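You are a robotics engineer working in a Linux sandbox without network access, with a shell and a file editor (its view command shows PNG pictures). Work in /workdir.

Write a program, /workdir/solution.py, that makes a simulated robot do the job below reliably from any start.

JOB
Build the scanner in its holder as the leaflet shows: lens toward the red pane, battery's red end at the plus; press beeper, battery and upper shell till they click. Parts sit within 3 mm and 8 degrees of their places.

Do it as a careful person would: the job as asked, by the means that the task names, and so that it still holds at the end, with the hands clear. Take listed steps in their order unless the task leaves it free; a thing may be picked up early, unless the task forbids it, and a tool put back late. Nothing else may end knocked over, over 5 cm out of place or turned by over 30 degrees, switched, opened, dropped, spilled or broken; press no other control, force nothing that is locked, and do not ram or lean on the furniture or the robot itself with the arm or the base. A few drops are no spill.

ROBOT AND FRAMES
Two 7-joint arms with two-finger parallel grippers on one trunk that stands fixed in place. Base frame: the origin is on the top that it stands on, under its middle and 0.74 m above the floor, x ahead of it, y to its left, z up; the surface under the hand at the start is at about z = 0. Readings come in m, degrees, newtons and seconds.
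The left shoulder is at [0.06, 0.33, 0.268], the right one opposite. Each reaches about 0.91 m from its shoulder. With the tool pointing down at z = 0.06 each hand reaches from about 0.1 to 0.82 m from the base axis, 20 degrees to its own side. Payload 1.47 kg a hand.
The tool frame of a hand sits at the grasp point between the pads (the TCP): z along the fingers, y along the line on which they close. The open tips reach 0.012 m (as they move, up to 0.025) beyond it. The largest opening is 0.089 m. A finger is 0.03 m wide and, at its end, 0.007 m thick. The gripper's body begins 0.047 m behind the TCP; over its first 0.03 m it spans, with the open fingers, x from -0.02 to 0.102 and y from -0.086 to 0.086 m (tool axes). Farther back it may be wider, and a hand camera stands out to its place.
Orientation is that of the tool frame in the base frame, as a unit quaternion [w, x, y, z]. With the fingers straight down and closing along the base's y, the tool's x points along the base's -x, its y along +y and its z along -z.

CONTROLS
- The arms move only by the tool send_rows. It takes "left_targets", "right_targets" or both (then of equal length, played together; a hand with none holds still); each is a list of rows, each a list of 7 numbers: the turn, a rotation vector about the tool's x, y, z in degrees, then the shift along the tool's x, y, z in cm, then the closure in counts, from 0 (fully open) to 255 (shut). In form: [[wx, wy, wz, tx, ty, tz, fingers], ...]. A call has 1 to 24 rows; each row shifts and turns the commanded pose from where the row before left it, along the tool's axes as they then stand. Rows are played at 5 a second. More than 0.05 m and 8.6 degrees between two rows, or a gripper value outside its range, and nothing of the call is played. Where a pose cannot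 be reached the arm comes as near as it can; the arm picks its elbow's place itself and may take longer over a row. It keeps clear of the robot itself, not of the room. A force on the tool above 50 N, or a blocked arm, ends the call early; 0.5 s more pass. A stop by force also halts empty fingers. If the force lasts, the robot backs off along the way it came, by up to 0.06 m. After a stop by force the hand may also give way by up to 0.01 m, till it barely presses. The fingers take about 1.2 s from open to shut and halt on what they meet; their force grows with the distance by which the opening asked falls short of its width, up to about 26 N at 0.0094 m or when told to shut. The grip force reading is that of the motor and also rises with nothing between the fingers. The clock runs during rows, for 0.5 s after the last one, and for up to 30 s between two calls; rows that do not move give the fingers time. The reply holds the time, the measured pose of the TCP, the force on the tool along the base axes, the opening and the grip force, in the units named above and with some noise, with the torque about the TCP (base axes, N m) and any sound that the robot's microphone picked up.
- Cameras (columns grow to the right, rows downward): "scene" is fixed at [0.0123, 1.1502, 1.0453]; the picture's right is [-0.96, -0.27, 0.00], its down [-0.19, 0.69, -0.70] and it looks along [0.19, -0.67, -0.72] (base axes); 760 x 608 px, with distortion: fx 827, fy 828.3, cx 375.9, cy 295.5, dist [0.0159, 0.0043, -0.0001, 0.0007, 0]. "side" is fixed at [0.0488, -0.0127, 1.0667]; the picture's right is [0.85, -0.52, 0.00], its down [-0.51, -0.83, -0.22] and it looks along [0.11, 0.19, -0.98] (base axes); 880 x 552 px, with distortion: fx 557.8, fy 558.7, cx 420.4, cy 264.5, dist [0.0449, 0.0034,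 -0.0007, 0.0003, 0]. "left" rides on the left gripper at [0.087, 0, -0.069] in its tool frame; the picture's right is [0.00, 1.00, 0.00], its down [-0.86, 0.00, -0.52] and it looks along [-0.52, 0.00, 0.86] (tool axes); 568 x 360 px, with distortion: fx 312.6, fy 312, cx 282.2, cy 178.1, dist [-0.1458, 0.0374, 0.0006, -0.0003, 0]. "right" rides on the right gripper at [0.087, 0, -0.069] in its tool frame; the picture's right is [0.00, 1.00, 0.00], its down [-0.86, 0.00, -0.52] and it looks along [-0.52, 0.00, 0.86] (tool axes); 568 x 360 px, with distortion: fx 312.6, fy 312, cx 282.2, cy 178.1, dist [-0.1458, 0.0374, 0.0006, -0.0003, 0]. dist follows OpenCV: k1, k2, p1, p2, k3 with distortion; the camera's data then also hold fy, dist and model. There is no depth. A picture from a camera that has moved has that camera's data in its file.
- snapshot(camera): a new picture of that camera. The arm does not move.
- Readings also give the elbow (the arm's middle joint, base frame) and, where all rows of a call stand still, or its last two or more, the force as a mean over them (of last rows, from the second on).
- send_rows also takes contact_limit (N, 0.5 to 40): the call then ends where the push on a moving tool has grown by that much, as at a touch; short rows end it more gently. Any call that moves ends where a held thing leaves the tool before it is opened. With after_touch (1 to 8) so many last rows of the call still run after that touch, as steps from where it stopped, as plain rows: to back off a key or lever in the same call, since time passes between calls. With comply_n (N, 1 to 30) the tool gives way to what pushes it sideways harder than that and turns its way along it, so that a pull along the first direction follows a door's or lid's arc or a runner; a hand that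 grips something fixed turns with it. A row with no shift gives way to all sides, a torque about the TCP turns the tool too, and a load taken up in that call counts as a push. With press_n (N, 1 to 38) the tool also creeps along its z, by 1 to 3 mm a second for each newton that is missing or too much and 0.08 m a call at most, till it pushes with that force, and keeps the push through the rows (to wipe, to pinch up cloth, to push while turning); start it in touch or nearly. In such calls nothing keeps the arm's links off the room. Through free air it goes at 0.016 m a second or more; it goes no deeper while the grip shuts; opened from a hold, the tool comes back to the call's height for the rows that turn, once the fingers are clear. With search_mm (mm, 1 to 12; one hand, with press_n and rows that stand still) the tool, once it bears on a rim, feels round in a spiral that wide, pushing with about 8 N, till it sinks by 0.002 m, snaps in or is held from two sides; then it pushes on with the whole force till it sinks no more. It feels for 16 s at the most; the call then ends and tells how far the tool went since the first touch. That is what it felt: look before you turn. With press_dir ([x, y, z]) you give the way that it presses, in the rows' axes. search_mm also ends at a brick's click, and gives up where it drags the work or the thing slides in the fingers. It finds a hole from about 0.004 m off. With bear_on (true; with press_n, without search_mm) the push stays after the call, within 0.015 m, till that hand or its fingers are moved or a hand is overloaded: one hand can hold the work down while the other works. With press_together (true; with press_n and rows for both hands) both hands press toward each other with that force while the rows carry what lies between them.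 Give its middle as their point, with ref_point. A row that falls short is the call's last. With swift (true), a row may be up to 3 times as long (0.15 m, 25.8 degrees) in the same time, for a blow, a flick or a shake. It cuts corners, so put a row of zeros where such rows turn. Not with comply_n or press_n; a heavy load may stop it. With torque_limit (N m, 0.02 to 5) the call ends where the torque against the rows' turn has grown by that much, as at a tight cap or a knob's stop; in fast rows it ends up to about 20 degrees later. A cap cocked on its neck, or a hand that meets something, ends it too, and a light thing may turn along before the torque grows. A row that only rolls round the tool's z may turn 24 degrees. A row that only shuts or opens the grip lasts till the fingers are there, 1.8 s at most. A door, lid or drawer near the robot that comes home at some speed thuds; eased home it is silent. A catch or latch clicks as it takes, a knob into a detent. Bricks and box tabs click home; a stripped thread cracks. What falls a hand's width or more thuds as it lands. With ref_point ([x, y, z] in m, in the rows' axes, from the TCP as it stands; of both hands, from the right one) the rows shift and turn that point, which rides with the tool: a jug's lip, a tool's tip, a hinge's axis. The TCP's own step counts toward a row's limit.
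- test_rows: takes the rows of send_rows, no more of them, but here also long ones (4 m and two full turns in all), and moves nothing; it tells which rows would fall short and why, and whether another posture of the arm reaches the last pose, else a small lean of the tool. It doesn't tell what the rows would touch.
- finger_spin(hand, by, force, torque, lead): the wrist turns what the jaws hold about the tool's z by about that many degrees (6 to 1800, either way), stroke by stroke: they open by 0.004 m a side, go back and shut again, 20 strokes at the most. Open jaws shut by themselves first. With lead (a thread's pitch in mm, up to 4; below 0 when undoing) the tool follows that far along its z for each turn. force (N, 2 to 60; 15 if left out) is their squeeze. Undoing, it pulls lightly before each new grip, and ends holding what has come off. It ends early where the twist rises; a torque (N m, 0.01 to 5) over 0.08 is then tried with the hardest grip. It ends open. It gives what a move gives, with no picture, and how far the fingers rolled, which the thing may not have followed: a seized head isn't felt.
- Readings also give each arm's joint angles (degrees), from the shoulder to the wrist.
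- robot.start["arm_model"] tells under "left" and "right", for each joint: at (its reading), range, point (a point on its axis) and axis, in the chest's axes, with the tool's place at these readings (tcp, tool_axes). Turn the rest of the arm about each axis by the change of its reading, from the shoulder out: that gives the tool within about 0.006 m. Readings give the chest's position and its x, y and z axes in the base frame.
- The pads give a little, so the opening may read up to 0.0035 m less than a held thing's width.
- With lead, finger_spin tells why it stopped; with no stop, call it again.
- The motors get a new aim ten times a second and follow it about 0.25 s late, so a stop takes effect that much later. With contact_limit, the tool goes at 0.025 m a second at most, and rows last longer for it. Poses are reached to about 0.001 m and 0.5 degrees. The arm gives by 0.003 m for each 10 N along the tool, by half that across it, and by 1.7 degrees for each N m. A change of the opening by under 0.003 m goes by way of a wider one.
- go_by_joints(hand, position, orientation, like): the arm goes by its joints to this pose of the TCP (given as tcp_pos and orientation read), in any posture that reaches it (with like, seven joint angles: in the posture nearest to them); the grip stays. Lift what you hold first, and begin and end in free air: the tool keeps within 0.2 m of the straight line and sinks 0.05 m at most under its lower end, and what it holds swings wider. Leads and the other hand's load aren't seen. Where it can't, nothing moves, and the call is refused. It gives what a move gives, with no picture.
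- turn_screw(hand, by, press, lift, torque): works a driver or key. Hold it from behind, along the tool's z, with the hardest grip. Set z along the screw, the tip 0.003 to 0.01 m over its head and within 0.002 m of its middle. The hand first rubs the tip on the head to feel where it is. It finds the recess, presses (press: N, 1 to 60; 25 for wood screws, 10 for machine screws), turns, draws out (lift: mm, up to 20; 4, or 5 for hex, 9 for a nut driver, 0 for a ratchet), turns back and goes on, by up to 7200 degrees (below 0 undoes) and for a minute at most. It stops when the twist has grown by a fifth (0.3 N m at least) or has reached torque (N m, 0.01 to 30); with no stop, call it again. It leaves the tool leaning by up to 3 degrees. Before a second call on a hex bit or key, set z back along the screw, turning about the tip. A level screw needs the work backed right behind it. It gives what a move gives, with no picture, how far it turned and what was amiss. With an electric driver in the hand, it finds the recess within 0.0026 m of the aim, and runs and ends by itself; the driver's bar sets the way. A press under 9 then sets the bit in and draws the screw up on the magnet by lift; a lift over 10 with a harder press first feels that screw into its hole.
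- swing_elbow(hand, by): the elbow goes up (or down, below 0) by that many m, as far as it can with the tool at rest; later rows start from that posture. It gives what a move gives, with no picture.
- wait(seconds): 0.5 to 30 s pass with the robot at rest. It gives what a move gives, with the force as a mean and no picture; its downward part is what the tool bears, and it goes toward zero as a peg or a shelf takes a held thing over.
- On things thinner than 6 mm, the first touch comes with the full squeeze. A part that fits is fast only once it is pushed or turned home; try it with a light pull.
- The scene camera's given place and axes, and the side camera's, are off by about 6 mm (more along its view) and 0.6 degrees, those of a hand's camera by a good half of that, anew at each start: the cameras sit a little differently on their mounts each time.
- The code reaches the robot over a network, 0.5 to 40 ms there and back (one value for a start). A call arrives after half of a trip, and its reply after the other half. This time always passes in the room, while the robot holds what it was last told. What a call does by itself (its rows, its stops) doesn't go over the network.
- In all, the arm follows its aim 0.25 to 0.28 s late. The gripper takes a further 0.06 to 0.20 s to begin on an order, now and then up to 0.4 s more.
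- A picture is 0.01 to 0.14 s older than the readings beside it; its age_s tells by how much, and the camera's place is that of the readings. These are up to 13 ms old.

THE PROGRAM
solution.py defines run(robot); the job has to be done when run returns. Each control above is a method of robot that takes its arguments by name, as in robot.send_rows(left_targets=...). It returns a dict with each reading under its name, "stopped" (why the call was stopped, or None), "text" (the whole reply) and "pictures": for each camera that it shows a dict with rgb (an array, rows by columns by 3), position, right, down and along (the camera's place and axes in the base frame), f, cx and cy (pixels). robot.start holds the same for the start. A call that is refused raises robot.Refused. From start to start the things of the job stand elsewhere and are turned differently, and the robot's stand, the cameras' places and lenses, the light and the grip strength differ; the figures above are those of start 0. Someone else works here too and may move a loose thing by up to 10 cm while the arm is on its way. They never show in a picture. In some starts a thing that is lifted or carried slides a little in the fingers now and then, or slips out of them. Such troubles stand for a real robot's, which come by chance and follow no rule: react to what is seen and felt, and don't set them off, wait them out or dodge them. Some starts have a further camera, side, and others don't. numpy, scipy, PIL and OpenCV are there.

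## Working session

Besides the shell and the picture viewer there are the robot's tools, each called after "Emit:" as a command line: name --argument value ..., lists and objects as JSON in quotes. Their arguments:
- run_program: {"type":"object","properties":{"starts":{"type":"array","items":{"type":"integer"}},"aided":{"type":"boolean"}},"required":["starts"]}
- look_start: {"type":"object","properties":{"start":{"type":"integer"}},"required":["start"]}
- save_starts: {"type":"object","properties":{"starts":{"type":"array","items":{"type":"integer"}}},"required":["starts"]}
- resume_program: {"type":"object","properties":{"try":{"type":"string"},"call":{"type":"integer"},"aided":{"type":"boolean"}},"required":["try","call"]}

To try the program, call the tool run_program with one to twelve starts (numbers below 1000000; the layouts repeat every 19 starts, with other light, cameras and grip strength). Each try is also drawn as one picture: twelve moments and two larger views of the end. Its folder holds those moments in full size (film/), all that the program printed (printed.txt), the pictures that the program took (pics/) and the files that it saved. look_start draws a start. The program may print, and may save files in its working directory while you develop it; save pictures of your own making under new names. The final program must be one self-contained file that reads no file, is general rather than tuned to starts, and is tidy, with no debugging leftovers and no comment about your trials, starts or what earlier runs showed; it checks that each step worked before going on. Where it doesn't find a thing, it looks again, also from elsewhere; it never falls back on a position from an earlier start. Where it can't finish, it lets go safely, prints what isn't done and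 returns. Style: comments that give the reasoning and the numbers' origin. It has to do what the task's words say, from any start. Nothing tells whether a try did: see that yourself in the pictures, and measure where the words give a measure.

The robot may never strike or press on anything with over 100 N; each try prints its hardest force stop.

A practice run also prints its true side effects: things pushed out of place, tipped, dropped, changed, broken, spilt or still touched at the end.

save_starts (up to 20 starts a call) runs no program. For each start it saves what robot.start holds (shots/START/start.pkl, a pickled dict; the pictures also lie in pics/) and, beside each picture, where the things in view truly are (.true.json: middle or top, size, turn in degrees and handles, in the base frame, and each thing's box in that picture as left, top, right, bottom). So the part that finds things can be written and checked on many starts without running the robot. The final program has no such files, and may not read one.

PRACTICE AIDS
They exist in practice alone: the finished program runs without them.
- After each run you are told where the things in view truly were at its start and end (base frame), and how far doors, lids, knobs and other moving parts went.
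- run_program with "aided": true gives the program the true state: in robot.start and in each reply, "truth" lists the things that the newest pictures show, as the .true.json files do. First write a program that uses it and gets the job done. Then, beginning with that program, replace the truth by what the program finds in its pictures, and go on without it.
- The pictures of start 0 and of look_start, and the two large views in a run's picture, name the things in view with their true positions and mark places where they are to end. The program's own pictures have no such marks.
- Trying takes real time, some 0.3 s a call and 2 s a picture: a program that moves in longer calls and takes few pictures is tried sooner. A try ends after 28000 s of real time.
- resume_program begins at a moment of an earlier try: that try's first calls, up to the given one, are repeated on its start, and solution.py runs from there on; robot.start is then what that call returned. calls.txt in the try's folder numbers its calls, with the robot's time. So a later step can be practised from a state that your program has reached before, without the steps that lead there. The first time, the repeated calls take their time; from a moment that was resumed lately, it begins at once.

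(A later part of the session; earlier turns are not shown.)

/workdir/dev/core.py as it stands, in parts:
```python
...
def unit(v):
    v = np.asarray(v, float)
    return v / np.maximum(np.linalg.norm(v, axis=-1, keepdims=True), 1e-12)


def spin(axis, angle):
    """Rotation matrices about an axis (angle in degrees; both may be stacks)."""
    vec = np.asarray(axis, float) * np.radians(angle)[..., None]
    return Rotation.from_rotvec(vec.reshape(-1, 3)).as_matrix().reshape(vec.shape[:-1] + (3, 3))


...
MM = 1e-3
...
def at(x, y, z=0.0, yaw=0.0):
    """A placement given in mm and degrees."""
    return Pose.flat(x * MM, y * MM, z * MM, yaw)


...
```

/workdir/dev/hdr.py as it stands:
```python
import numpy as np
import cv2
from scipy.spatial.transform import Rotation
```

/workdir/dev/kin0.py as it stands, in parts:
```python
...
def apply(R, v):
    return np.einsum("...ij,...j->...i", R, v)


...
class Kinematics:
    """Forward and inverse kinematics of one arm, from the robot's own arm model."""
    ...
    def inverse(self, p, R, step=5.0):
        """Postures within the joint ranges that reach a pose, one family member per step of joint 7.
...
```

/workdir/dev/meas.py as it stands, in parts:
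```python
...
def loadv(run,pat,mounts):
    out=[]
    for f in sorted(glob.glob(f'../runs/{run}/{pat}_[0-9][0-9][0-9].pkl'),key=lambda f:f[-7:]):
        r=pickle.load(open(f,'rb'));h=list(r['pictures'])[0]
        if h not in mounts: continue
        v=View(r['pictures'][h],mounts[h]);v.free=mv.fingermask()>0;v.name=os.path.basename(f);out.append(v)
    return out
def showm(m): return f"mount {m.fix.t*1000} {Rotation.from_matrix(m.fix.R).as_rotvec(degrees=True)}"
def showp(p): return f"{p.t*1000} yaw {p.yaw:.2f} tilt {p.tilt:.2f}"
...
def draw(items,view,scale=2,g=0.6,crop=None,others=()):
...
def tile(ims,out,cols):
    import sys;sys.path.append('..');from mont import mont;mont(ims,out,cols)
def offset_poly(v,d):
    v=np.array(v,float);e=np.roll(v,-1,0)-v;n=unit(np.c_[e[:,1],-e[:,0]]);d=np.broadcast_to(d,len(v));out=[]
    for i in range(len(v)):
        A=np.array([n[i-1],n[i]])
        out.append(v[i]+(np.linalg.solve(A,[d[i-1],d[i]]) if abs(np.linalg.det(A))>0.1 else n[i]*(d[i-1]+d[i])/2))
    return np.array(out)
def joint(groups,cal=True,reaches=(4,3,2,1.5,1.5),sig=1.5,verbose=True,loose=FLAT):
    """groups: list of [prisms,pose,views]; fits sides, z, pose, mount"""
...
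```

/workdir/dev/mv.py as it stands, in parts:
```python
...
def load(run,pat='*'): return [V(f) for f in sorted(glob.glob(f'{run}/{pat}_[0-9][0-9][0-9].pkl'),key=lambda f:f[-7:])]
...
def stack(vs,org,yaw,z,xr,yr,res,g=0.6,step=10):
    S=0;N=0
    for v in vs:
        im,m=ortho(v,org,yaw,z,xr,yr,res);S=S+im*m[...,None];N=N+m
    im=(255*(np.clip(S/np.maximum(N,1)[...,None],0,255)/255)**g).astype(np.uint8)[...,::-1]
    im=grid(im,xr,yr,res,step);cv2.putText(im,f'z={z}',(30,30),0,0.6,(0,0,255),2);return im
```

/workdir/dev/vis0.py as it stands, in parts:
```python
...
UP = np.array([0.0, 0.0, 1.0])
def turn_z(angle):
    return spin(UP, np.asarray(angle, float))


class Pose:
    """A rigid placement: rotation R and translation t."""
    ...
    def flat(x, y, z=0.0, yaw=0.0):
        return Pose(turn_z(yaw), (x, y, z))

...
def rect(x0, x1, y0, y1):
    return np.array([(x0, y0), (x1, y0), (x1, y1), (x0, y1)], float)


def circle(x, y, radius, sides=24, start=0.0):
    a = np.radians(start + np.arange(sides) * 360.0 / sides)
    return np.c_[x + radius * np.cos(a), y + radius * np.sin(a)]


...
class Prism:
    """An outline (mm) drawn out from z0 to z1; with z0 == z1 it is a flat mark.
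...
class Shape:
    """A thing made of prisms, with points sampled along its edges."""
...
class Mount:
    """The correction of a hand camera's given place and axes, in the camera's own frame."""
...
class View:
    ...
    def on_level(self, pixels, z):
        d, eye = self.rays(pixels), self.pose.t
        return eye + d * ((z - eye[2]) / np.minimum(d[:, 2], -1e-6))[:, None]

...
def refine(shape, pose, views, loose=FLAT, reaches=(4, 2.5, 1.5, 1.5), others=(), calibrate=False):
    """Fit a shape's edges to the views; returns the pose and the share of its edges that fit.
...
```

View /tmp/a.png

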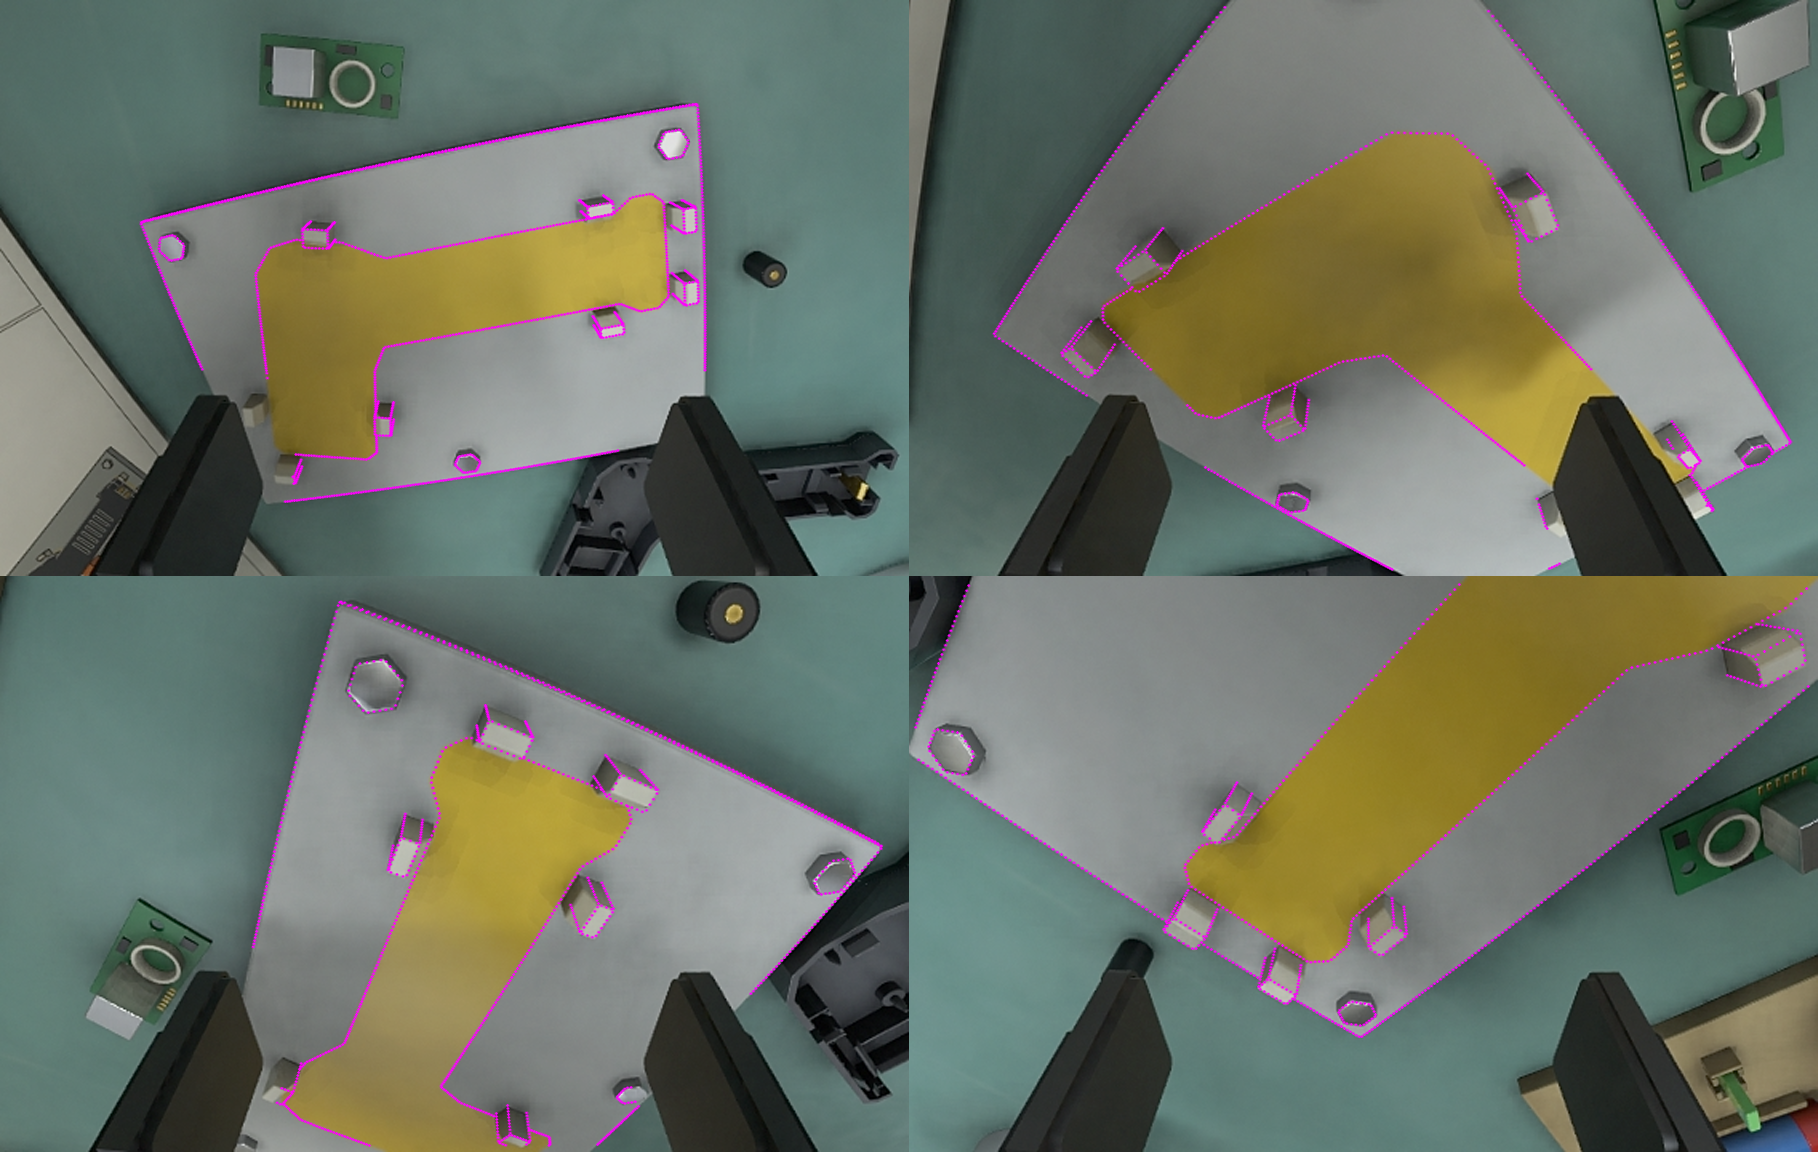

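```bash
cd /workdir/dev; cat > m2.py <<'E'
from meas import *
(H,hp),fix=pickle.load(open('h1.pk','rb'))
m=Mount();m.fix=fix
L=lambda p:loadv('003_start1',p,{'left':m})
OUT=H[1].v/MM-(0.15,0.6)
hp=hp*at(0.15,0.6)
H=[Prism(rect(-72,72,-103,106.5),0,10,edges=''),Prism(OUT,11,11)]
IN=offset_poly(OUT,-2)
def lerp(P,i,t): return P[i]+t*unit(P[(i+1)%len(P)]-P[i])
def wall(i,s,j,t):
    idx=[(k)%19 for k in range(i+1,(j if j>i else j+19)+1)]
    a,b=lerp(OUT,i,s),lerp(OUT,j,t)
    n=lambda i:(lambda e:np.array([e[1],-e[0]]))(unit(OUT[(i+1)%19]-OUT[i]))
    return Prism([a,*OUT[idx],b,b-2*n(j),*IN[idx[::-1]],a-2*n(i)],0,14.5,edges='t')
LS=[wall(1,31.5,5,5),wall(5,23,9,10),wall(9,28,18,18),wall(18,28,1,6),Prism(OUT,0,2,edges='b'),Prism(rect(12,28,-17,-6),2.5,2.5)]
US=[Prism(OUT,0,12,edges='tb')]
G=[[H,hp,L('holder')],[LS,Pose.flat(.195,.182,0,-99)*at(.6,.3),L('lower*')]]
joint(G,reaches=(4,3,2,1.5,1.5,1.5))
pickle.dump(([g[:2] for g in G],m.fix),open('h2.pk','wb'))
k=np.r_[m.fix.t,Rotation.from_matrix(m.fix.R).as_rotvec()];np.save('k003L.npy',k)
vs=mv.load('../runs/003_start1','upper*')
for v in vs:v.cal(k)
cv2.imwrite('/tmp/a.png',np.hstack([mv.stack(vs,[0.292,0.48],-151,z,(-58,58),(-94,94),0.25,0.6) for z in (3,13,17)]))
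E
python3 m2.py
```

```text
median 0.282 mount [-0.25 -2.59  8.52] [-0.17 -0.02 -0.23]
[305.08  49.74   0.  ] yaw -90.12 tilt 0.00
 p1 z 11.04 11.04 (-38.3, 87.5), (-42.5, 85.1), (-52.2, 48.4), (-49.1, 43.2), (-7.7, 32.8), (2.0, 26.2), (1.9, -68.4), (-2.8, -75.8), (-2.8, -83.3), (1.2, -87.4), (39.2, -87.4), (43.3, -83.1), (43.3, -75.6), (38.1, -68.0), (38.1, 16.8), (47.0, 30.6), (51.8, 48.0), (50.8, 58.4), (42.1, 67.2)
[194.86 181.31   0.  ] yaw -98.95 tilt 0.00
 p0 z 0.00 15.81 (-50.3, 54.7), (-52.0, 48.3), (-48.9, 43.2), (-7.5, 32.7), (2.1, 26.3), (2.1, 21.2), (4.3, 21.2), (4.3, 27.5), (-6.7, 34.9), (-47.1, 45.1), (-49.4, 48.9), (-48.0, 54.1)
 p1 z 0.00 15.75 (2.2, 4.0), (2.1, -68.3), (-2.8, -75.9), (-2.8, -83.3), (1.3, -87.5), (10.5, -87.5), (10.5, -85.0), (2.0, -85.0), (-0.5, -82.4), (-0.5, -76.6), (4.4, -69.0), (4.5, 4.0)
 p2 z 0.00 15.73 (29.7, -87.4), (39.2, -87.4), (43.1, -83.2), (43.1, -75.8), (37.9, -68.2), (37.9, 16.7), (47.3, 31.3), (51.8, 47.6), (50.8, 58.2), (42.6, 66.5), (24.0, 71.2), (23.4, 69.0), (41.3, 64.5), (48.6, 57.2), (49.5, 47.4), (45.3, 32.4), (35.6, 17.2), (35.6, -69.0), (40.6, -76.4), (40.6, -82.1), (38.1, -84.9), (29.7, -84.9)
 p3 z 0.00 15.83 (15.4, 74.2), (-37.6, 87.6), (-42.2, 84.9), (-43.8, 78.8), (-41.5, 78.2), (-40.2, 83.4), (-37.4, 85.0), (14.8, 71.8)
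 p4 z 1.41 2.00 (-38.6, 86.9), (-42.2, 84.8), (-51.8, 48.6), (-48.7, 43.5), (-7.5, 33.1), (2.2, 26.6), (2.1, -68.8), (-2.5, -76.1), (-2.5, -83.4), (1.2, -87.2), (38.9, -87.2), (42.9, -82.9), (42.9, -76.3), (37.7, -68.6), (37.7, 16.7), (47.6, 32.2), (52.0, 47.9), (51.1, 57.5), (42.2, 66.4)
 p5 z 4.10 4.10 x 11.93 28.06 y -16.53 -5.45
```

View /tmp/a.png

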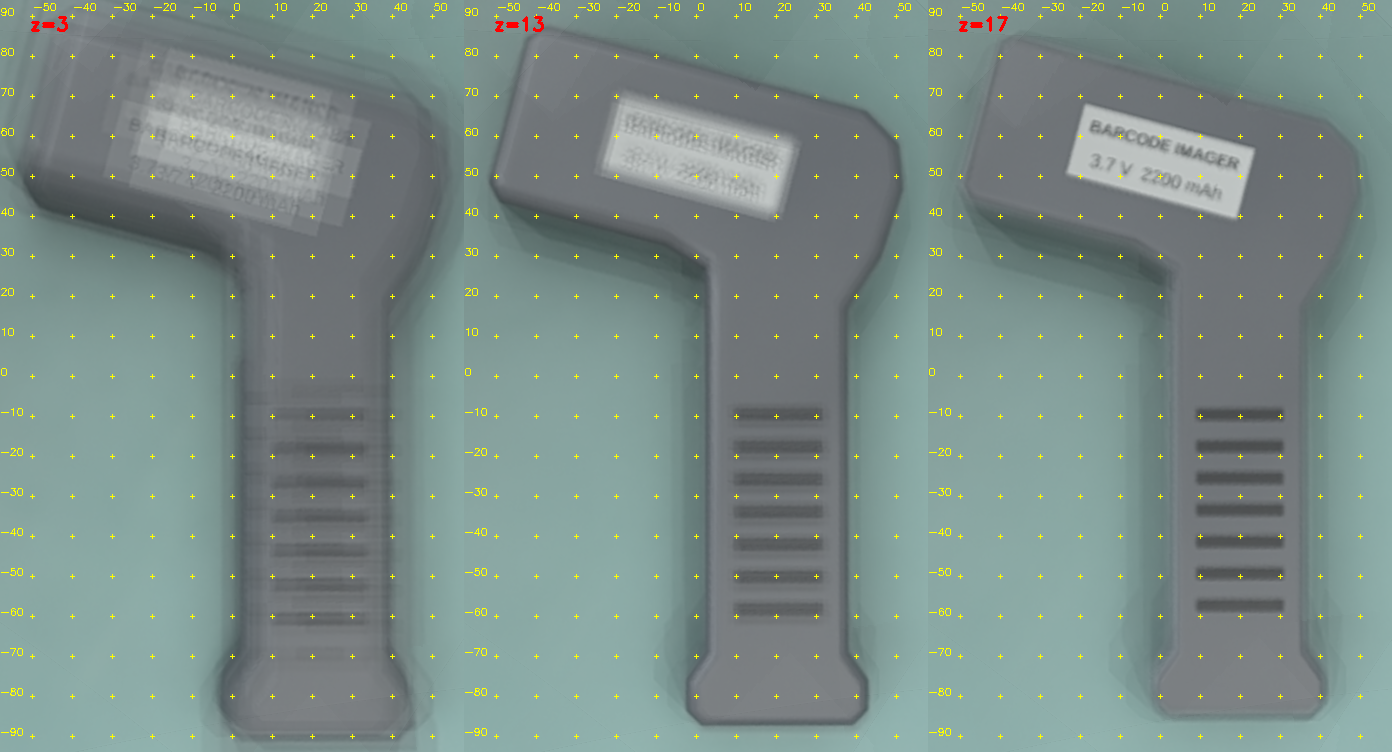

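```bash
cd /workdir/dev; cat > m3.py <<'E'
from meas import *
k=np.load('k003L.npy')
def L(p,k,run='003_start1'):
    vs=mv.load('../runs/'+run,p)
    for v in vs:v.cal(k)
    return vs
b=L('board',k);r=L('rack',k)+L('batt',k)
A=[mv.stack(b,[0.327,-0.055],161,z,(-30,30),(-16,16),0.12,0.7,5) for z in (2,6,17)]
B=[mv.stack(r,[0.265,-0.164],-106,z,(-60,60),(-75,75),0.1873,0.7) for z in (8,31)]
a=np.vstack(A);b=np.hstack(B);h=min(len(a),len(b))
cv2.imwrite('/tmp/a.png',np.hstack([a[:h],b[:h]]))
E
python3 m3.py
```

```text
(no output)
```

View /tmp/a.png

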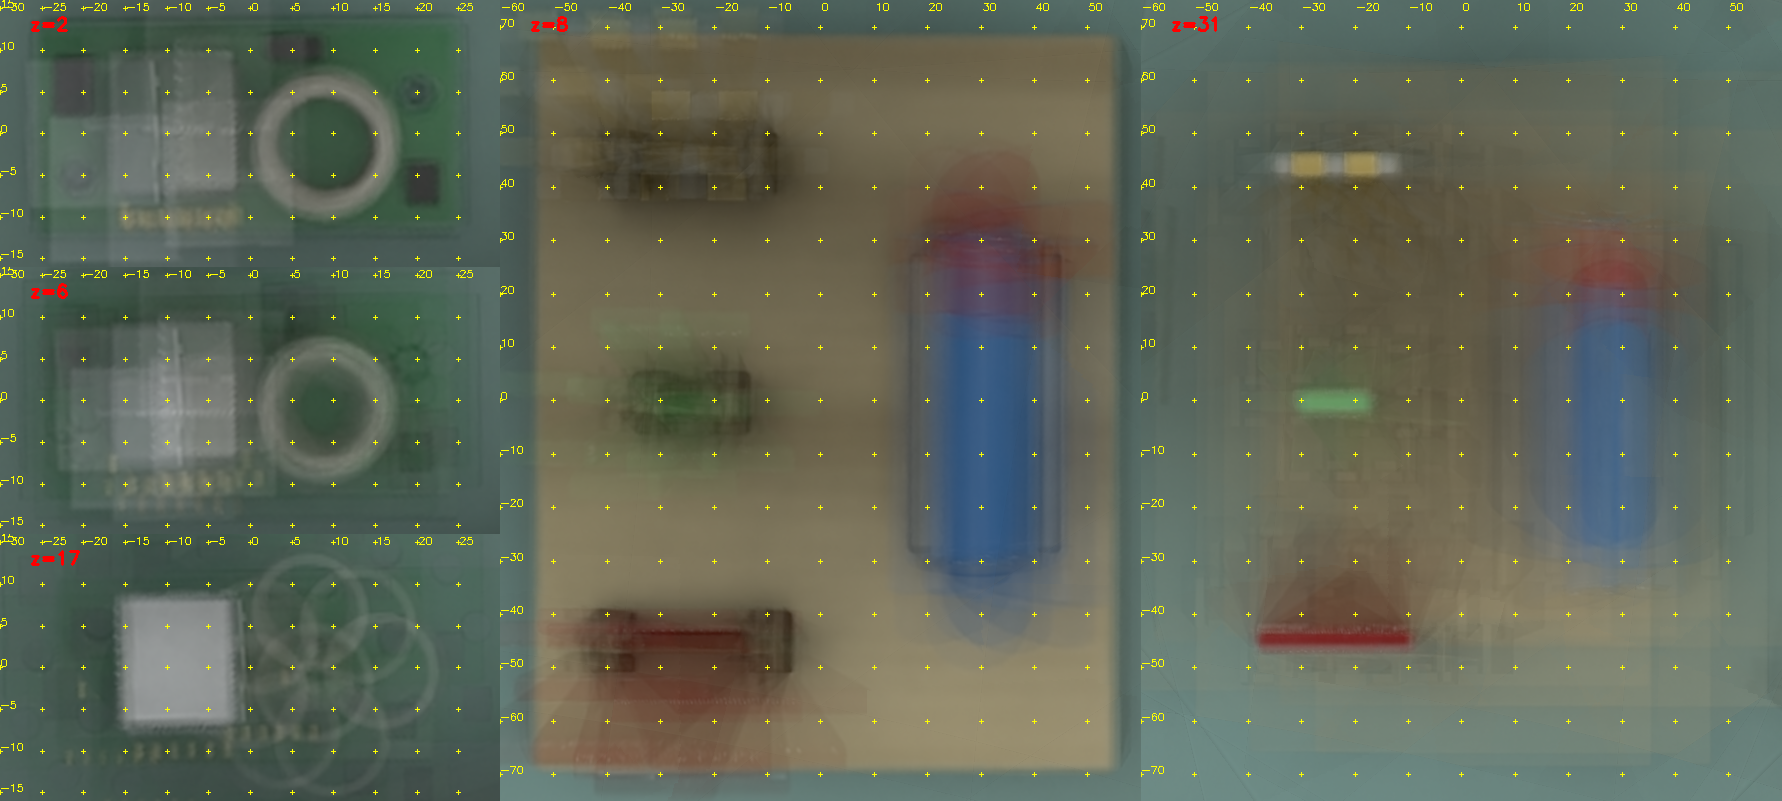

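```bash
cd /workdir/dev; cat > m4.py <<'E'
from meas import *
G2,fix=pickle.load(open('h2.pk','rb'));m=Mount();m.fix=fix
L=lambda p:loadv('003_start1',p,{'left':m})
OUT=G2[0][0][1].v/MM
BO=[Prism(rect(-25.5,25.5,-12.5,12.5),0,2,edges='t'),Prism(rect(-16,-2,-7,8.5),2,17,edges='tu'),Prism(circle(9,-1.2,8.5),2,6,edges='t'),Prism(circle(9,-1.2,6.3),6,6),
 Prism(circle(20,5,2.2),2,2),Prism(circle(-21,-5,2.2),2,2),Prism(rect(-24,-18.5,2,9),2,2),Prism(rect(18.7,22.5,-8.5,-3.5),2,2),Prism(rect(2,8.5,8.3,11.7),2,2)]
BE=[Prism(circle(0,0,5.5),0,16),Prism(circle(0,0,1.8),16,16)]
RA=[Prism(rect(-55,55,-70,70),0,8,edges='t')]+[Prism(rect(-25-w,-25+w,y-2,y+2),14,31,edges='tu') for y,w in((-45,15),(0,7),(45,12))]
RA+=[Prism(rect(16,20,-28,28),8,11,edges='t'),Prism(rect(40,44,-28,28),8,11,edges='t')]
RA+=[Prism(circle(0,0,9),-32.5,32.5,place=at(30,0,17)*Pose(spin([1,0,0],np.array(-90.)))),Prism(circle(0,0,9.1),20,32.5,edges='b',place=at(30,0,17)*Pose(spin([1,0,0],np.array(-90.))))]
US=[Prism(OUT,1,14,edges='tb'),Prism(offset_poly(OUT,-2),14,16.5,edges='t'),Prism(rect(-22,22,-9,9),16.5,16.5,place=at(0.7,54.3,0,-15))]+[Prism(rect(9,31,y-1.5,y+1.5),16.5,16.5) for y in (-9.5,-33.5,-57.5)]
G=[[BO,Pose.flat(.327,-.055,0,161),L('board')],[BE,Pose.flat(.175,.047,0,0),L('beeper')],[RA,Pose.flat(.265,-.164,0,-106),L('rack')+L('batt')],[US,Pose.flat(.292,.48,0,-151),L('upper')]]
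for g in G: g[1],s=refine(Shape(g[0]),g[1],g[2],reaches=(6,4,3,2));print(showp(g[1]),s)
joint(G,cal=False,reaches=(3,3,2,1.5,1.5,1.5))
ims=[draw([(Shape(g[0]),g[1])],g[2][i],3,0.7,(150,130)) for g,i in ((G[0],1),(G[0],4),(G[1],0))]
m=Mount();R=lambda p:loadv('003_start1',p,{'right':m})
SW=Shape([Prism(rect(-4.5,4.5,-7,7),0,21)])
p,s=refine(SW,Pose.flat(.335,-.279,0,9),R('switch'),loose=(.3,.3,.001,.001,.001,2),reaches=(12,10,8,6,4,3,2,1.5),calibrate=True);print(showp(p),s,showm(m))
ims.append(draw([(SW,p)],R('switch')[0],3,0.7,(150,130)))
vs=mv.load('../runs/003_start1','trigger')
for v in vs:v.cal(np.r_[m.fix.t,Rotation.from_matrix(m.fix.R).as_rotvec()])
ims.append(mv.stack(vs,[.226,-.285],-145,22,(-15,15),(-14,14),0.072,0.7,5))
pickle.dump(m.fix,open('r003.pk','wb'))
tile(ims,'/tmp/a.png',3)
E
python3 m4.py
```

```text
[326.81 -55.36  -0.  ] yaw 161.67 tilt 0.00 0.46938075258553963
[175.34  46.74  -0.  ] yaw 17.29 tilt 0.00 0.5934141742835094
[ 264.34 -164.49   -0.  ] yaw -106.31 tilt 0.00 0.3458292590856497
[292.13 480.31  -0.  ] yaw -150.81 tilt 0.00 0.5943809322067353
median 0.285 mount [-0.25 -2.59  8.52] [-0.17 -0.02 -0.23]
[326.97 -54.95  -0.  ] yaw 161.54 tilt 0.00
 p0 z 0.00 -0.33 x -25.91 25.49 y -11.80 13.49
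 p1 z 2.00 15.57 x -15.56 -2.07 y -6.87 8.51
 p2 z 2.00 4.01 round [ 8.79 -1.19] r 7.99
 p3 z 5.45 5.45 round [ 8.84 -1.06] r 7.18
 p4 z 0.17 0.17 round [20.25  4.74] r 2.42
 p5 z 0.38 0.38 round [-20.91  -5.12] r 2.44
 p6 z 0.98 0.98 x -23.85 -18.67 y 2.24 9.52
 p7 z 0.86 0.86 x 18.65 22.88 y -8.81 -3.55
 p8 z 0.83 0.83 x 1.64 8.85 y 8.69 11.95
[175.13  46.82  -0.  ] yaw 21.35 tilt 0.00
 p0 z -0.33 14.01 round [-0.02 -0.  ] r 5.41
 p1 z 14.45 14.45 round [ 0.02 -0.02] r 1.75
[ 264.59 -163.98   -0.  ] yaw -106.07 tilt 0.00
 p0 z 0.00 6.30 x -54.18 55.48 y -69.76 69.73
 p1 z 14.00 29.45 x -39.14 -9.58 y -46.84 -43.16
 p2 z 14.00 29.59 x -31.09 -17.58 y -1.83 1.90
 p3 z 14.00 29.81 x -35.95 -12.64 y 43.01 46.91
 p4 z 8.00 11.70 x 16.81 20.99 y -27.83 27.84
 p5 z 8.00 11.88 x 40.59 44.59 y -27.77 27.85
 p6 z -32.43 31.78 (8.8, -0.0), (8.6, 0.9), (6.7, 5.7), (5.8, 6.8), (3.3, 8.7), (1.2, 9.6), (-0.7, 9.8), (-2.9, 9.5), (-5.1, 8.7), (-3.7, 9.7), (-7.3, 5.0), (-9.8, -1.1), (-9.7, 0.2), (-9.3, -2.4), (-9.5, -2.0), (-7.3, -4.9), (-5.0, -6.7), (-2.8, -7.5), (-1.2, -7.8), (1.4, -7.4), (4.0, -6.4), (10.5, -1.3), (4.3, -9.4), (9.0, 1.9)
 p7 z 19.95 32.50 (8.9, -2.7), (8.1, 3.3), (7.1, 5.7), (6.8, 6.2), (4.6, 7.9), (2.4, 8.8), (0.0, 9.1), (-2.4, 8.8), (-4.6, 7.8), (-6.5, 6.4), (-9.1, 2.9), (-9.6, 2.0), (-9.7, 0.8), (-9.4, -1.4), (-8.6, -3.5), (-6.9, -5.7), (-5.0, -7.1), (-2.8, -8.1), (-0.9, -8.3), (1.6, -8.0), (3.4, -7.3), (8.7, -3.2), (7.8, -4.3), (9.1, -1.2)
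[292.1  480.25  -0.  ] yaw -150.96 tilt 0.00
 p0 z -2.12 14.16 (-37.8, 87.0), (-41.6, 84.8), (-51.3, 48.1), (-48.7, 43.8), (-7.2, 33.3), (2.8, 26.5), (2.7, -68.5), (-2.2, -76.2), (-2.2, -83.3), (1.3, -86.9), (38.9, -86.9), (42.8, -82.8), (42.8, -75.7), (37.7, -68.2), (37.7, 17.0), (46.9, 31.3), (51.5, 48.0), (50.6, 57.8), (41.6, 66.9)
 p1 z 14.00 15.70 (-38.7, 85.4), (-40.6, 84.3), (-50.1, 48.4), (-47.7, 44.4), (-7.5, 34.3), (3.7, 26.7), (3.7, -67.8), (-1.2, -75.4), (-1.2, -82.6), (2.4, -86.3), (38.1, -86.3), (41.6, -82.6), (41.6, -75.8), (36.6, -68.5), (36.6, 19.3), (45.0, 32.3), (49.2, 47.8), (48.2, 58.5), (41.7, 65.0)
 p2 z 16.15 16.15 x -22.32 21.77 y -9.25 8.83
 p3 z 15.87 15.87 x 9.20 31.26 y -10.94 -7.83
 p4 z 15.85 15.85 x 9.25 31.28 y -34.95 -31.83
 p5 z 15.88 15.88 x 9.23 31.34 y -58.94 -55.84
[ 335.45 -279.19   -0.  ] yaw 9.10 tilt 0.00 0.7510410803458067 mount [ 0.75 -0.9   4.38] [ 0.62 -0.35  0.26]
```

View /tmp/a.png

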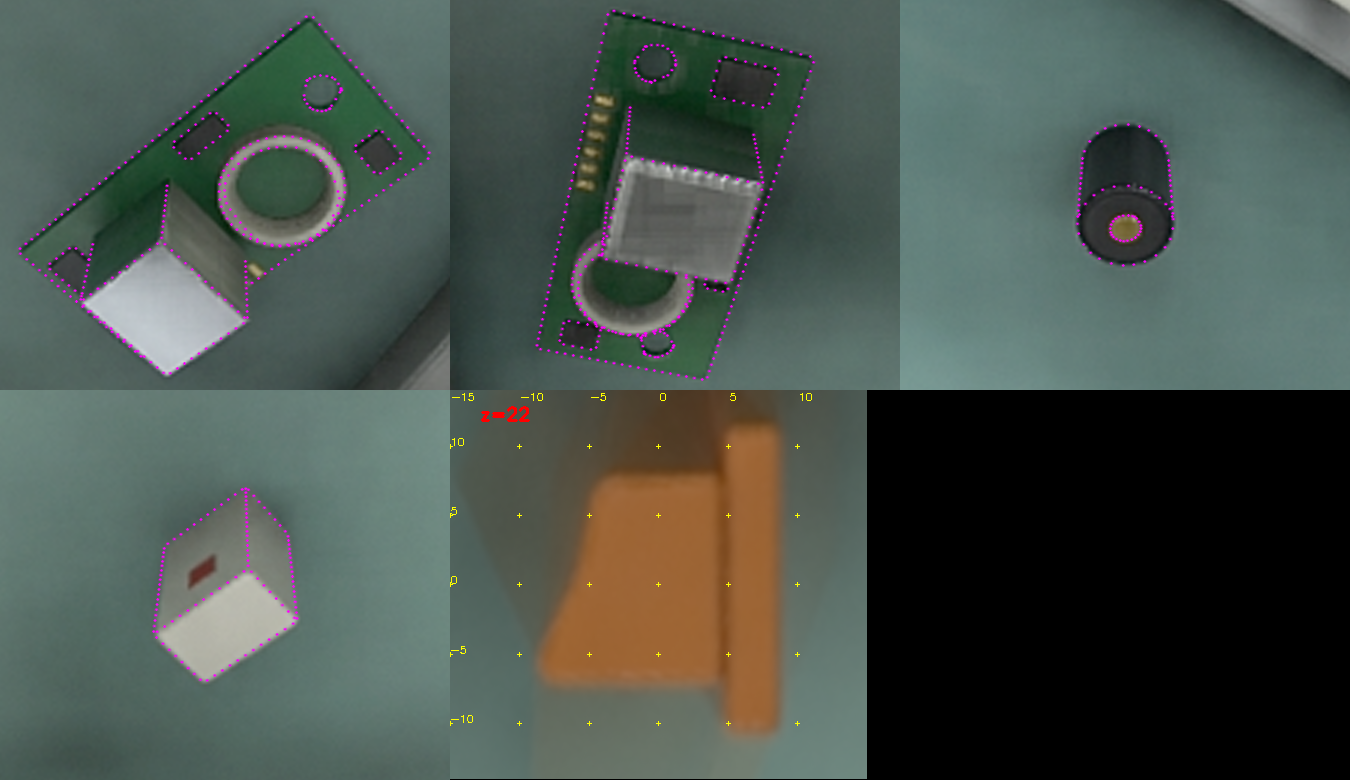

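```bash
cd /workdir/dev; cat > m5.py <<'E'
from meas import *
G2,fix=pickle.load(open('h2.pk','rb'));m=Mount();m.fix=fix
L=lambda p:loadv('003_start1',p,{'left':m})
for (pr,pose),pat in zip(G2,('holder','lower*')):
  sh=Shape(pr)
  for v in L(pat):
    p,s=refine(sh,pose,[v],loose=(5,5,5,.001,.001,2),reaches=(2,1.5,1.5))
    print(v.name[:-4],(p.t-pose.t)*1000,round(p.yaw-pose.yaw,2),round(s,2),end=' | ')
E
python3 m5.py
```

```text
holder_027 [-0.1  -0.2   0.14] -0.01 0.91 | holder_028 [-0.05  0.25 -0.13] 0.0 0.93 | holder_029 [ 0.04  0.13 -0.02] 0.01 0.96 | holder_030 [-0.04 -0.01  0.1 ] -0.01 0.94 | holder_031 [0.22 0.01 0.05] -0.03 0.93 | holder_032 [-0.08  0.04 -0.21] -0.0 0.93 | holder_033 [0.01 0.09 0.01] -0.03 0.92 | holder_034 [0.01 0.07 0.05] -0.12 0.88 | holder_035 [-0.1  -0.06  0.02] -0.08 0.86 | holder_036 [ 0.06  0.04 -0.08] -0.0 0.9 | holder_037 [ 0.07 -0.11  0.04] 0.01 0.87 | holder_038 [-0.05  0.01 -0.03] 0.08 0.88 | holder_039 [-0.06 -0.06 -0.04] 0.03 0.91 | lower_000 [ 0.13 -0.13 -0.11] 0.01 0.87 | lower_001 [-0.04  0.11 -0.17] -0.04 0.85 | lower_002 [ 0.06 -0.13  0.08] -0.03 0.85 | lower_003 [-0.16 -0.01 -0.13] -0.03 0.89 | lower_004 [-0.1   0.   -0.07] -0.02 0.84 | lower_005 [ 0.07  0.15 -0.05] -0.06 0.82 | lower_006 [-0.04  0.26  0.22] -0.09 0.82 | lowertop_007 [-0.05 -0.04  0.2 ] 0.02 0.83 | lowertop_008 [-0.01 -0.04 -0.09] -0.02 0.85 | lower_009 [-0.05  0.2   0.18] 0.03 0.86 | lower_010 [-0.1  -0.03 -0.02] 0.03 0.89 | lower_011 [-0.02 -0.02 -0.14] 0.02 0.9 | lower_012 [ 0.06  0.1  -0.02] -0.01 0.85 | lower_013 [-0.29 -0.26  0.08] -0.03 0.85 | lower_014 [-0.16 -0.01 -0.29] -0.0 0.87 | lower_015 [-0.03 -0.01  0.09] 0.0 0.88 | lowertop_016 [ 0.16 -0.04  0.26] -0.02 0.87 | lowertop_017 [-0.09  0.05 -0.22] 0.04 0.86 | lower_018 [-0.19 -0.04  0.15] -0.03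 0.91 | lower_019 [-0.04  0.08  0.01] 0.0 0.91 | lower_020 [-0.04  0.11  0.06] -0.0 0.91 | lower_021 [-0.01  0.11  0.06] 0.0 0.91 | lower_022 [ 0.02  0.14 -0.04] -0.02 0.87 | lower_023 [ 0.16 -0.13  0.09] 0.02 0.84 | lower_024 [ 0.05 -0.04  0.02] -0.0 0.87 | lowertop_025 [0.02 0.18 0.18] 0.15 0.89 | lowertop_026 [ 0.31 -0.04  0.19] 0.07 0.88 | 
```

```bash
cd /workdir/dev; cat > m6.py <<'E'
from meas import *
G2,fix=pickle.load(open('h2.pk','rb'));m=Mount()
R=lambda p:loadv('004_start17',p,{'right':m})
EN=[Prism(rect(-10,10,-11,11),0,22),Prism(rect(-10,-3.5,-9.7,9.7),22,22)]
FREE=(20,20,3,.001,.001,20)
for yaw in (-55,125):
  m.fix=Pose()
  p,s=refine(Shape(EN),Pose.flat(.315,-.086,0,yaw),R('engine'),loose=(.3,.3,.001,.001,.001,2),reaches=(12,10,8,6,4,3,2,1.5),calibrate=True);print(showp(p),s,showm(m))
  if yaw==-55: p0,f0=p,m.fix
p=p0;m.fix=f0
SW=[Prism(rect(-4.5,4.5,-7,7),0,21)]
hv=R('holder')
def yc(v):
    r=v.rgb.astype(float);k=(r[...,0]>2*r[...,2])&(r[...,1]>1.8*r[...,2])&(r[...,1]>60);y,x=np.nonzero(k);return v.on_level(np.c_[x,y],.012).mean(0)
c=yc(hv[-2]);print(c)
best=max((refine(Shape(G2[0][0]),Pose.flat(*c[:2],0.0015,a)*at(-12,-15),hv[-3:],reaches=(25,15,10,6,4,2)) for a in (-100,-90,-80)),key=lambda t:t[1])
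hp,s=refine(Shape(G2[0][0]),best[0],hv,loose=FREE,calibrate=True,reaches=(4,3,2,1.5,1.5));print(showp(hp),s,showm(m))
G=[[EN,p,R('engine')],[SW,Pose.flat(.376,-.127,0,-55),R('switch')],[G2[0][0],hp,hv]]
joint(G,cal=True,reaches=(3,3,2,1.5,1.5,1.5))
m=Mount();m.fix=pickle.load(open('r003.pk','rb'));R=lambda p:loadv('003_start1',p,{'right':m})
TR=[Prism([(8.5,-11),(8.5,11),(4.7,11),(4.7,7.5),(-4.6,7.5),(-5.8,0.8),(-8.7,-6),(-8.2,-7.5),(4.7,-7.5),(4.7,-11)],0,22)]
G=[[TR,Pose.flat(.226,-.285,0,-145),R('trigger')],[SW,Pose.flat(.3354,-.2792,0,9),R('switch')]]
joint(G,cal=True,reaches=(3,3,2,1.5,1.5,1.5))
E
python3 m6.py
```

```text
[315.4  -85.26   0.  ] yaw -54.19 tilt 0.00 0.6482177633773507 mount [ 0.48  1.3  -1.67] [ 0.29  0.49 -0.08]
[315.67 -85.67   0.  ] yaw 127.00 tilt 0.00 0.5886180809683934 mount [ 0.37  1.51 -1.29] [ 0.25  0.57 -0.97]
[0.32 0.04 0.01]
[305.41  50.32   1.68] yaw -90.07 tilt 0.00 0.9251928625002529 mount [ 1.37  0.17 -1.14] [-0.31  0.15  0.32]
median 0.22 mount [ 1.07  0.16 -1.67] [-0.34  0.23  0.32]
[315.46 -85.31   0.  ] yaw -54.71 tilt 0.00
 p0 z 0.19 21.87 x -10.03 10.61 y -10.73 10.74
 p1 z 22.31 22.31 x -10.40 -3.68 y -9.54 9.53
[ 376.24 -126.42    0.  ] yaw -53.70 tilt 0.00
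 p0 z 0.87 26.62 x -4.14 4.14 y -6.60 6.60
[305.47  50.22   1.68] yaw -90.13 tilt 0.00
 p1 z 11.97 11.97 (-38.2, 87.3), (-42.4, 84.9), (-52.1, 48.3), (-49.1, 43.2), (-7.6, 32.7), (2.1, 26.2), (2.0, -68.5), (-2.6, -75.7), (-2.6, -83.1), (1.3, -87.2), (39.3, -87.2), (43.3, -82.9), (43.3, -75.3), (38.1, -67.6), (38.1, 17.0), (47.0, 30.8), (51.6, 47.6), (50.6, 58.3), (42.0, 67.0)
median 0.338 mount [ 1.25 -0.72  5.61] [ 0.76 -0.62  0.56]
[ 226.2  -285.29   -0.  ] yaw -145.94 tilt 0.00
 p0 z -0.20 21.79 (8.4, -10.7), (8.4, 10.8), (4.4, 10.8), (4.4, 7.3), (-4.4, 7.3), (-5.6, 1.1), (-8.7, -6.1), (-8.3, -7.3), (4.8, -7.3), (4.8, -10.7)
[ 335.46 -279.18   -0.  ] yaw 8.65 tilt 0.00
 p0 z -0.07 20.75 x -4.45 4.45 y -6.92 6.92
```

```bash
cd /workdir/dev; cat > arm0.py <<'E'
# ---------------------------------------------------------------------------------------------
# The arms

FINGERS_DOWN = np.diag([-1.0, 1.0, -1.0])
OPEN = 0.0885
# Balls that wrap the gripper: x, y, z in the tool frame and radius. They stand for the housing,
# the camera on its bracket and the box opposite it.
HAND_BALLS = np.array([(0, 0, -0.20, 0.042), (0, 0, -0.155, 0.042), (0, 0.02, -0.11, 0.04),
                       (0, -0.02, -0.11, 0.04), (0, 0.03, -0.07, 0.026), (0, -0.03, -0.07, 0.026),
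                       (0.09, 0, -0.078, 0.024), (0.058, 0, -0.11, 0.02), (-0.052, 0, -0.11, 0.028)])


def hand_pose(position, heading, lean=0.0):
    """Fingers down with the camera's side toward heading; lean swings the camera up and over."""
    return Pose(turn_z(heading - 180) @ spin([0, 1, 0], np.asarray(lean, float)) @ FINGERS_DOWN, position)


class Arm:
    def __init__(self, cell, name):
        start = cell.reading
        self.cell, self.name, self.mount = cell, name, Mount()
        self.kin = Kinematics(start["arm_model"][name], np.array(start["chest position"]), start["chest axes"])
        self.closure = 0
        kin = self.kin
        S, E, W, a = kin.shoulder, kin.points[3], kin.points[4], kin.axes
        upper, fore = unit(kin.points[2] - S), a[4] * np.sign(a[4] @ (E - W))
        # (link, middle, radius) of the balls that wrap the arm, sized from the pictures.
        self.balls = [(0, S - UP * d, 0.05) for d in (0.07, 0.12, 0.17, 0.22)]
        self.balls += [(0, S + a[1] * d, 0.055) for d in (-0.045, 0.045)]
        self.balls += [(1, S + upper * d, 0.05) for d in (0.08, 0.15, 0.22)]
        self.balls += [(2, E + a[3] * d, 0.055) for d in (-0.04, 0.04)]
        self.balls += [(4, W + fore * d, 0.05) for d in (0.28, 0.21, 0.14, 0.07)]
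        self.balls += [(5, W + a[5] * d, 0.045) for d in (-0.025, 0.025)]
        self.balls += [(6, kin.tcp - kin.tool[:, 2] * 0.25, 0.045)]

    def read(self, what):
        return self.cell.reading[f"{self.name}_{what}"]

    @property
    def q(self):
        return np.array(self.read("joint angles"), float)

    @property
    def pose(self):
        w, x, y, z = self.read("orientation")
        return Pose(Rotation.from_quat([x, y, z, w]).as_matrix(), self.read("tcp_pos"))

    @property
    def width(self):
        return self.read("width")

    def body(self, q, width=OPEN):
        """Middles and radii of the balls round arm, hand and (the last four) fingers."""
        links = self.kin.links(q)
        arm = [apply(links[k][0], c) + links[k][1] for k, c, _ in self.balls]
        fingers = [(0, s * (width / 2 + out), z, r) for out, z, r in ((0.017, -0.045, 0.024), (0.003, 0.0, 0.017))
                   for s in (1, -1)]
        hand = np.vstack([HAND_BALLS, fingers])
        R, t = links[6]
        tool = [apply(R, self.kin.tool @ c + self.kin.tcp) + t for c in hand[:, :3]]
        return np.stack(arm + tool, -2), np.r_[[r for _, _, r in self.balls], hand[:, 3]]

    def clearance(self, q, width=OPEN):
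        """The least gap (m) to the room, the stand, the other arm and itself, for a stack of postures."""
        c, r = self.body(q, width)
        other = self.cell.other(self)
        oc, orad = other.body(other.q, other.width)
        oc, orad = np.vstack([oc, STAND_BALLS[:, :3]]), np.r_[orad, STAND_BALLS[:, 3]]
        moving, wrist = slice(6, None), slice(15, None)
        gaps = [np.linalg.norm(c[:, moving, None] - oc, axis=-1) - r[moving, None] - orad,
                np.linalg.norm(c[:, wrist, None] - c[:, None, :8], axis=-1) - r[wrist, None] - r[:8],
                np.linalg.norm(c[:, 18:, None] - c[:, None, 11:13], axis=-1) - r[18:, None] - r[11:13],
                c[:, 6:-4, 2] - r[6:-4] - 0.02,
                self.cell.room_distance(c[:, moving]) - r[moving]]
        return np.min([g.reshape(len(c), -1).min(1) for g in gaps], 0)

    def strain(self, q):
        """How poor a posture is for straight moves: near a joint's end, or near a singular one."""
        spare = np.minimum(q - self.kin.low, self.kin.high - q)
        cost = (np.clip(1 - spare / (30, 30, 30, 14, 20, 20, 30), 0, 1) ** 2).sum(1) * 6
        cost += 6 * np.clip(1 - abs(q[:, 5]) / 28, 0, 1) ** 2 + 3 * np.clip(1 - q[:, 3] / 45, 0, 1) ** 2
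        # A swung elbow and a flipped wrist (joint 6 below zero) are kept for places that need them.
        return cost + (q[:, 2] / 70) ** 2 + 1.0 * (q[:, 5] < 0)

    def postures(self, pose, width=OPEN, gap=0.004):
        """The clear postures for a pose with their costs, best first."""
        q = self.kin.inverse(pose.t, pose.R)
        q = q[abs(q[:, 2]) < 120]
        if not len(q):
            return q, np.zeros(0)
        room = self.clearance(q, width)
        cost = self.strain(q) + 2 * np.clip(1 - room / 0.03, 0, 1) ** 2
        order = [i for i in np.argsort(cost) if room[i] > gap]
        return q[order], cost[order]
E
cat > ../dev/e4.py <<'E'
STAND_BALLS=np.array([(0,0,0.03,0.05),(0.03,0,0.09,0.03),(-0.03,0,0.09,0.03)]+[(-0.28*(z-0.1),0,z,0.02) for z in np.arange(0.12,0.8,0.04)])
class Cell:
    def __init__(s,robot):
        s.robot=robot;s.reading=dict(robot.start);s.arms={n:Arm(s,n) for n in('left','right')}
    def other(s,a): return s.arms['left' if a.name=='right' else 'right']
    def room_distance(s,c): return np.maximum((0.45-c[...,0])*0.81+c[...,2]*0.59,c[...,2]-0.27)
    def call(s,f,**k):
        t=time.time();c=s.reading['clock'];r=getattr(s.robot,f)(**k);s.reading.update(r);s.dt=(round(time.time()-t,2),round(s.reading['clock']-c,2));return r
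def run(robot):
    np.set_printoptions(suppress=True,precision=1,linewidth=170)
    C=Cell(robot);A=C.arms['right'];L=C.arms['left']
    def go(A,p):
        q,c=A.postures(p);x,y,z,w=Rotation.from_matrix(p.R).as_quat()
        try: C.call('go_by_joints',hand=A.name,position=p.t.tolist(),orientation=[w,x,y,z],like=q[0].tolist())
        except robot.Refused as e: print('REF',e);return
        print('go',p.t*1000,C.dt,'want',q[0],'dq',A.q-q[0],'err',(A.pose.t-p.t)*1000)
    def rows(r,**k): return C.call('send_rows',right_targets=r,**k)
    P=lambda:A.pose.t*1000
    go(L,hand_pose([0.25,0.6,0.25],60))
    go(A,hand_pose([0.40,-0.33,0.06],0))
    for i in range(2): C.call('wait',seconds=0.5); print('wait',P())
    for d in (0,0,0.02,0.02,0.05,-0.1,1,-1):
        rows([[0,0,0,d,0,0,0]]); a=P();dt=C.dt; C.call('wait',seconds=0.5); print(d,a,P(),dt)
    def down_to(z,c): 
        d=(A.pose.t[2]-z)*100;n=int(abs(d)/3)+1;rows([[0,0,0,0,0,d/n,c]]*n)
    def touch(c):
        down_to(0.03,c)
        r=rows([[0,0,0,0,0,0.15,c]]*18,contact_limit=3); a=P(); f=A.read('wrist_force');dt=C.dt
        C.call('wait',seconds=0.5)
        print('touch',c,A.width,a,f,P()[2],A.read('wrist_force'),dt,A.q)
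        down_to(0.04,c);return r
    for c in [0,100,150,190,225,250]:
        rows([[0,0,0,0,0,0,c]]*3)
        pickle.dump({**C.call('snapshot',camera='right'),'tool':(A.pose.R,A.pose.t),'w':A.width},open(f'fing_{c:03d}.pkl','wb'))
        r=touch(c)
        if c==0: print(r['stopped'])
    for x,y,h in [(0.62,-0.33,0),(0.28,-0.40,0),(0.40,-0.25,120),(0.15,0.05,60),(0.28,0.09,60),(0.36,0.1,60),(0.19,-0.40,-60)]:
        down_to(0.13,250);go(A,hand_pose([x,y,0.13],h));touch(250)
E
(echo "import time,pickle"; cat hdr.py kin0.py vis0.py arm0.py e4.py) > ../solution.py
```

```text
(no output)
```

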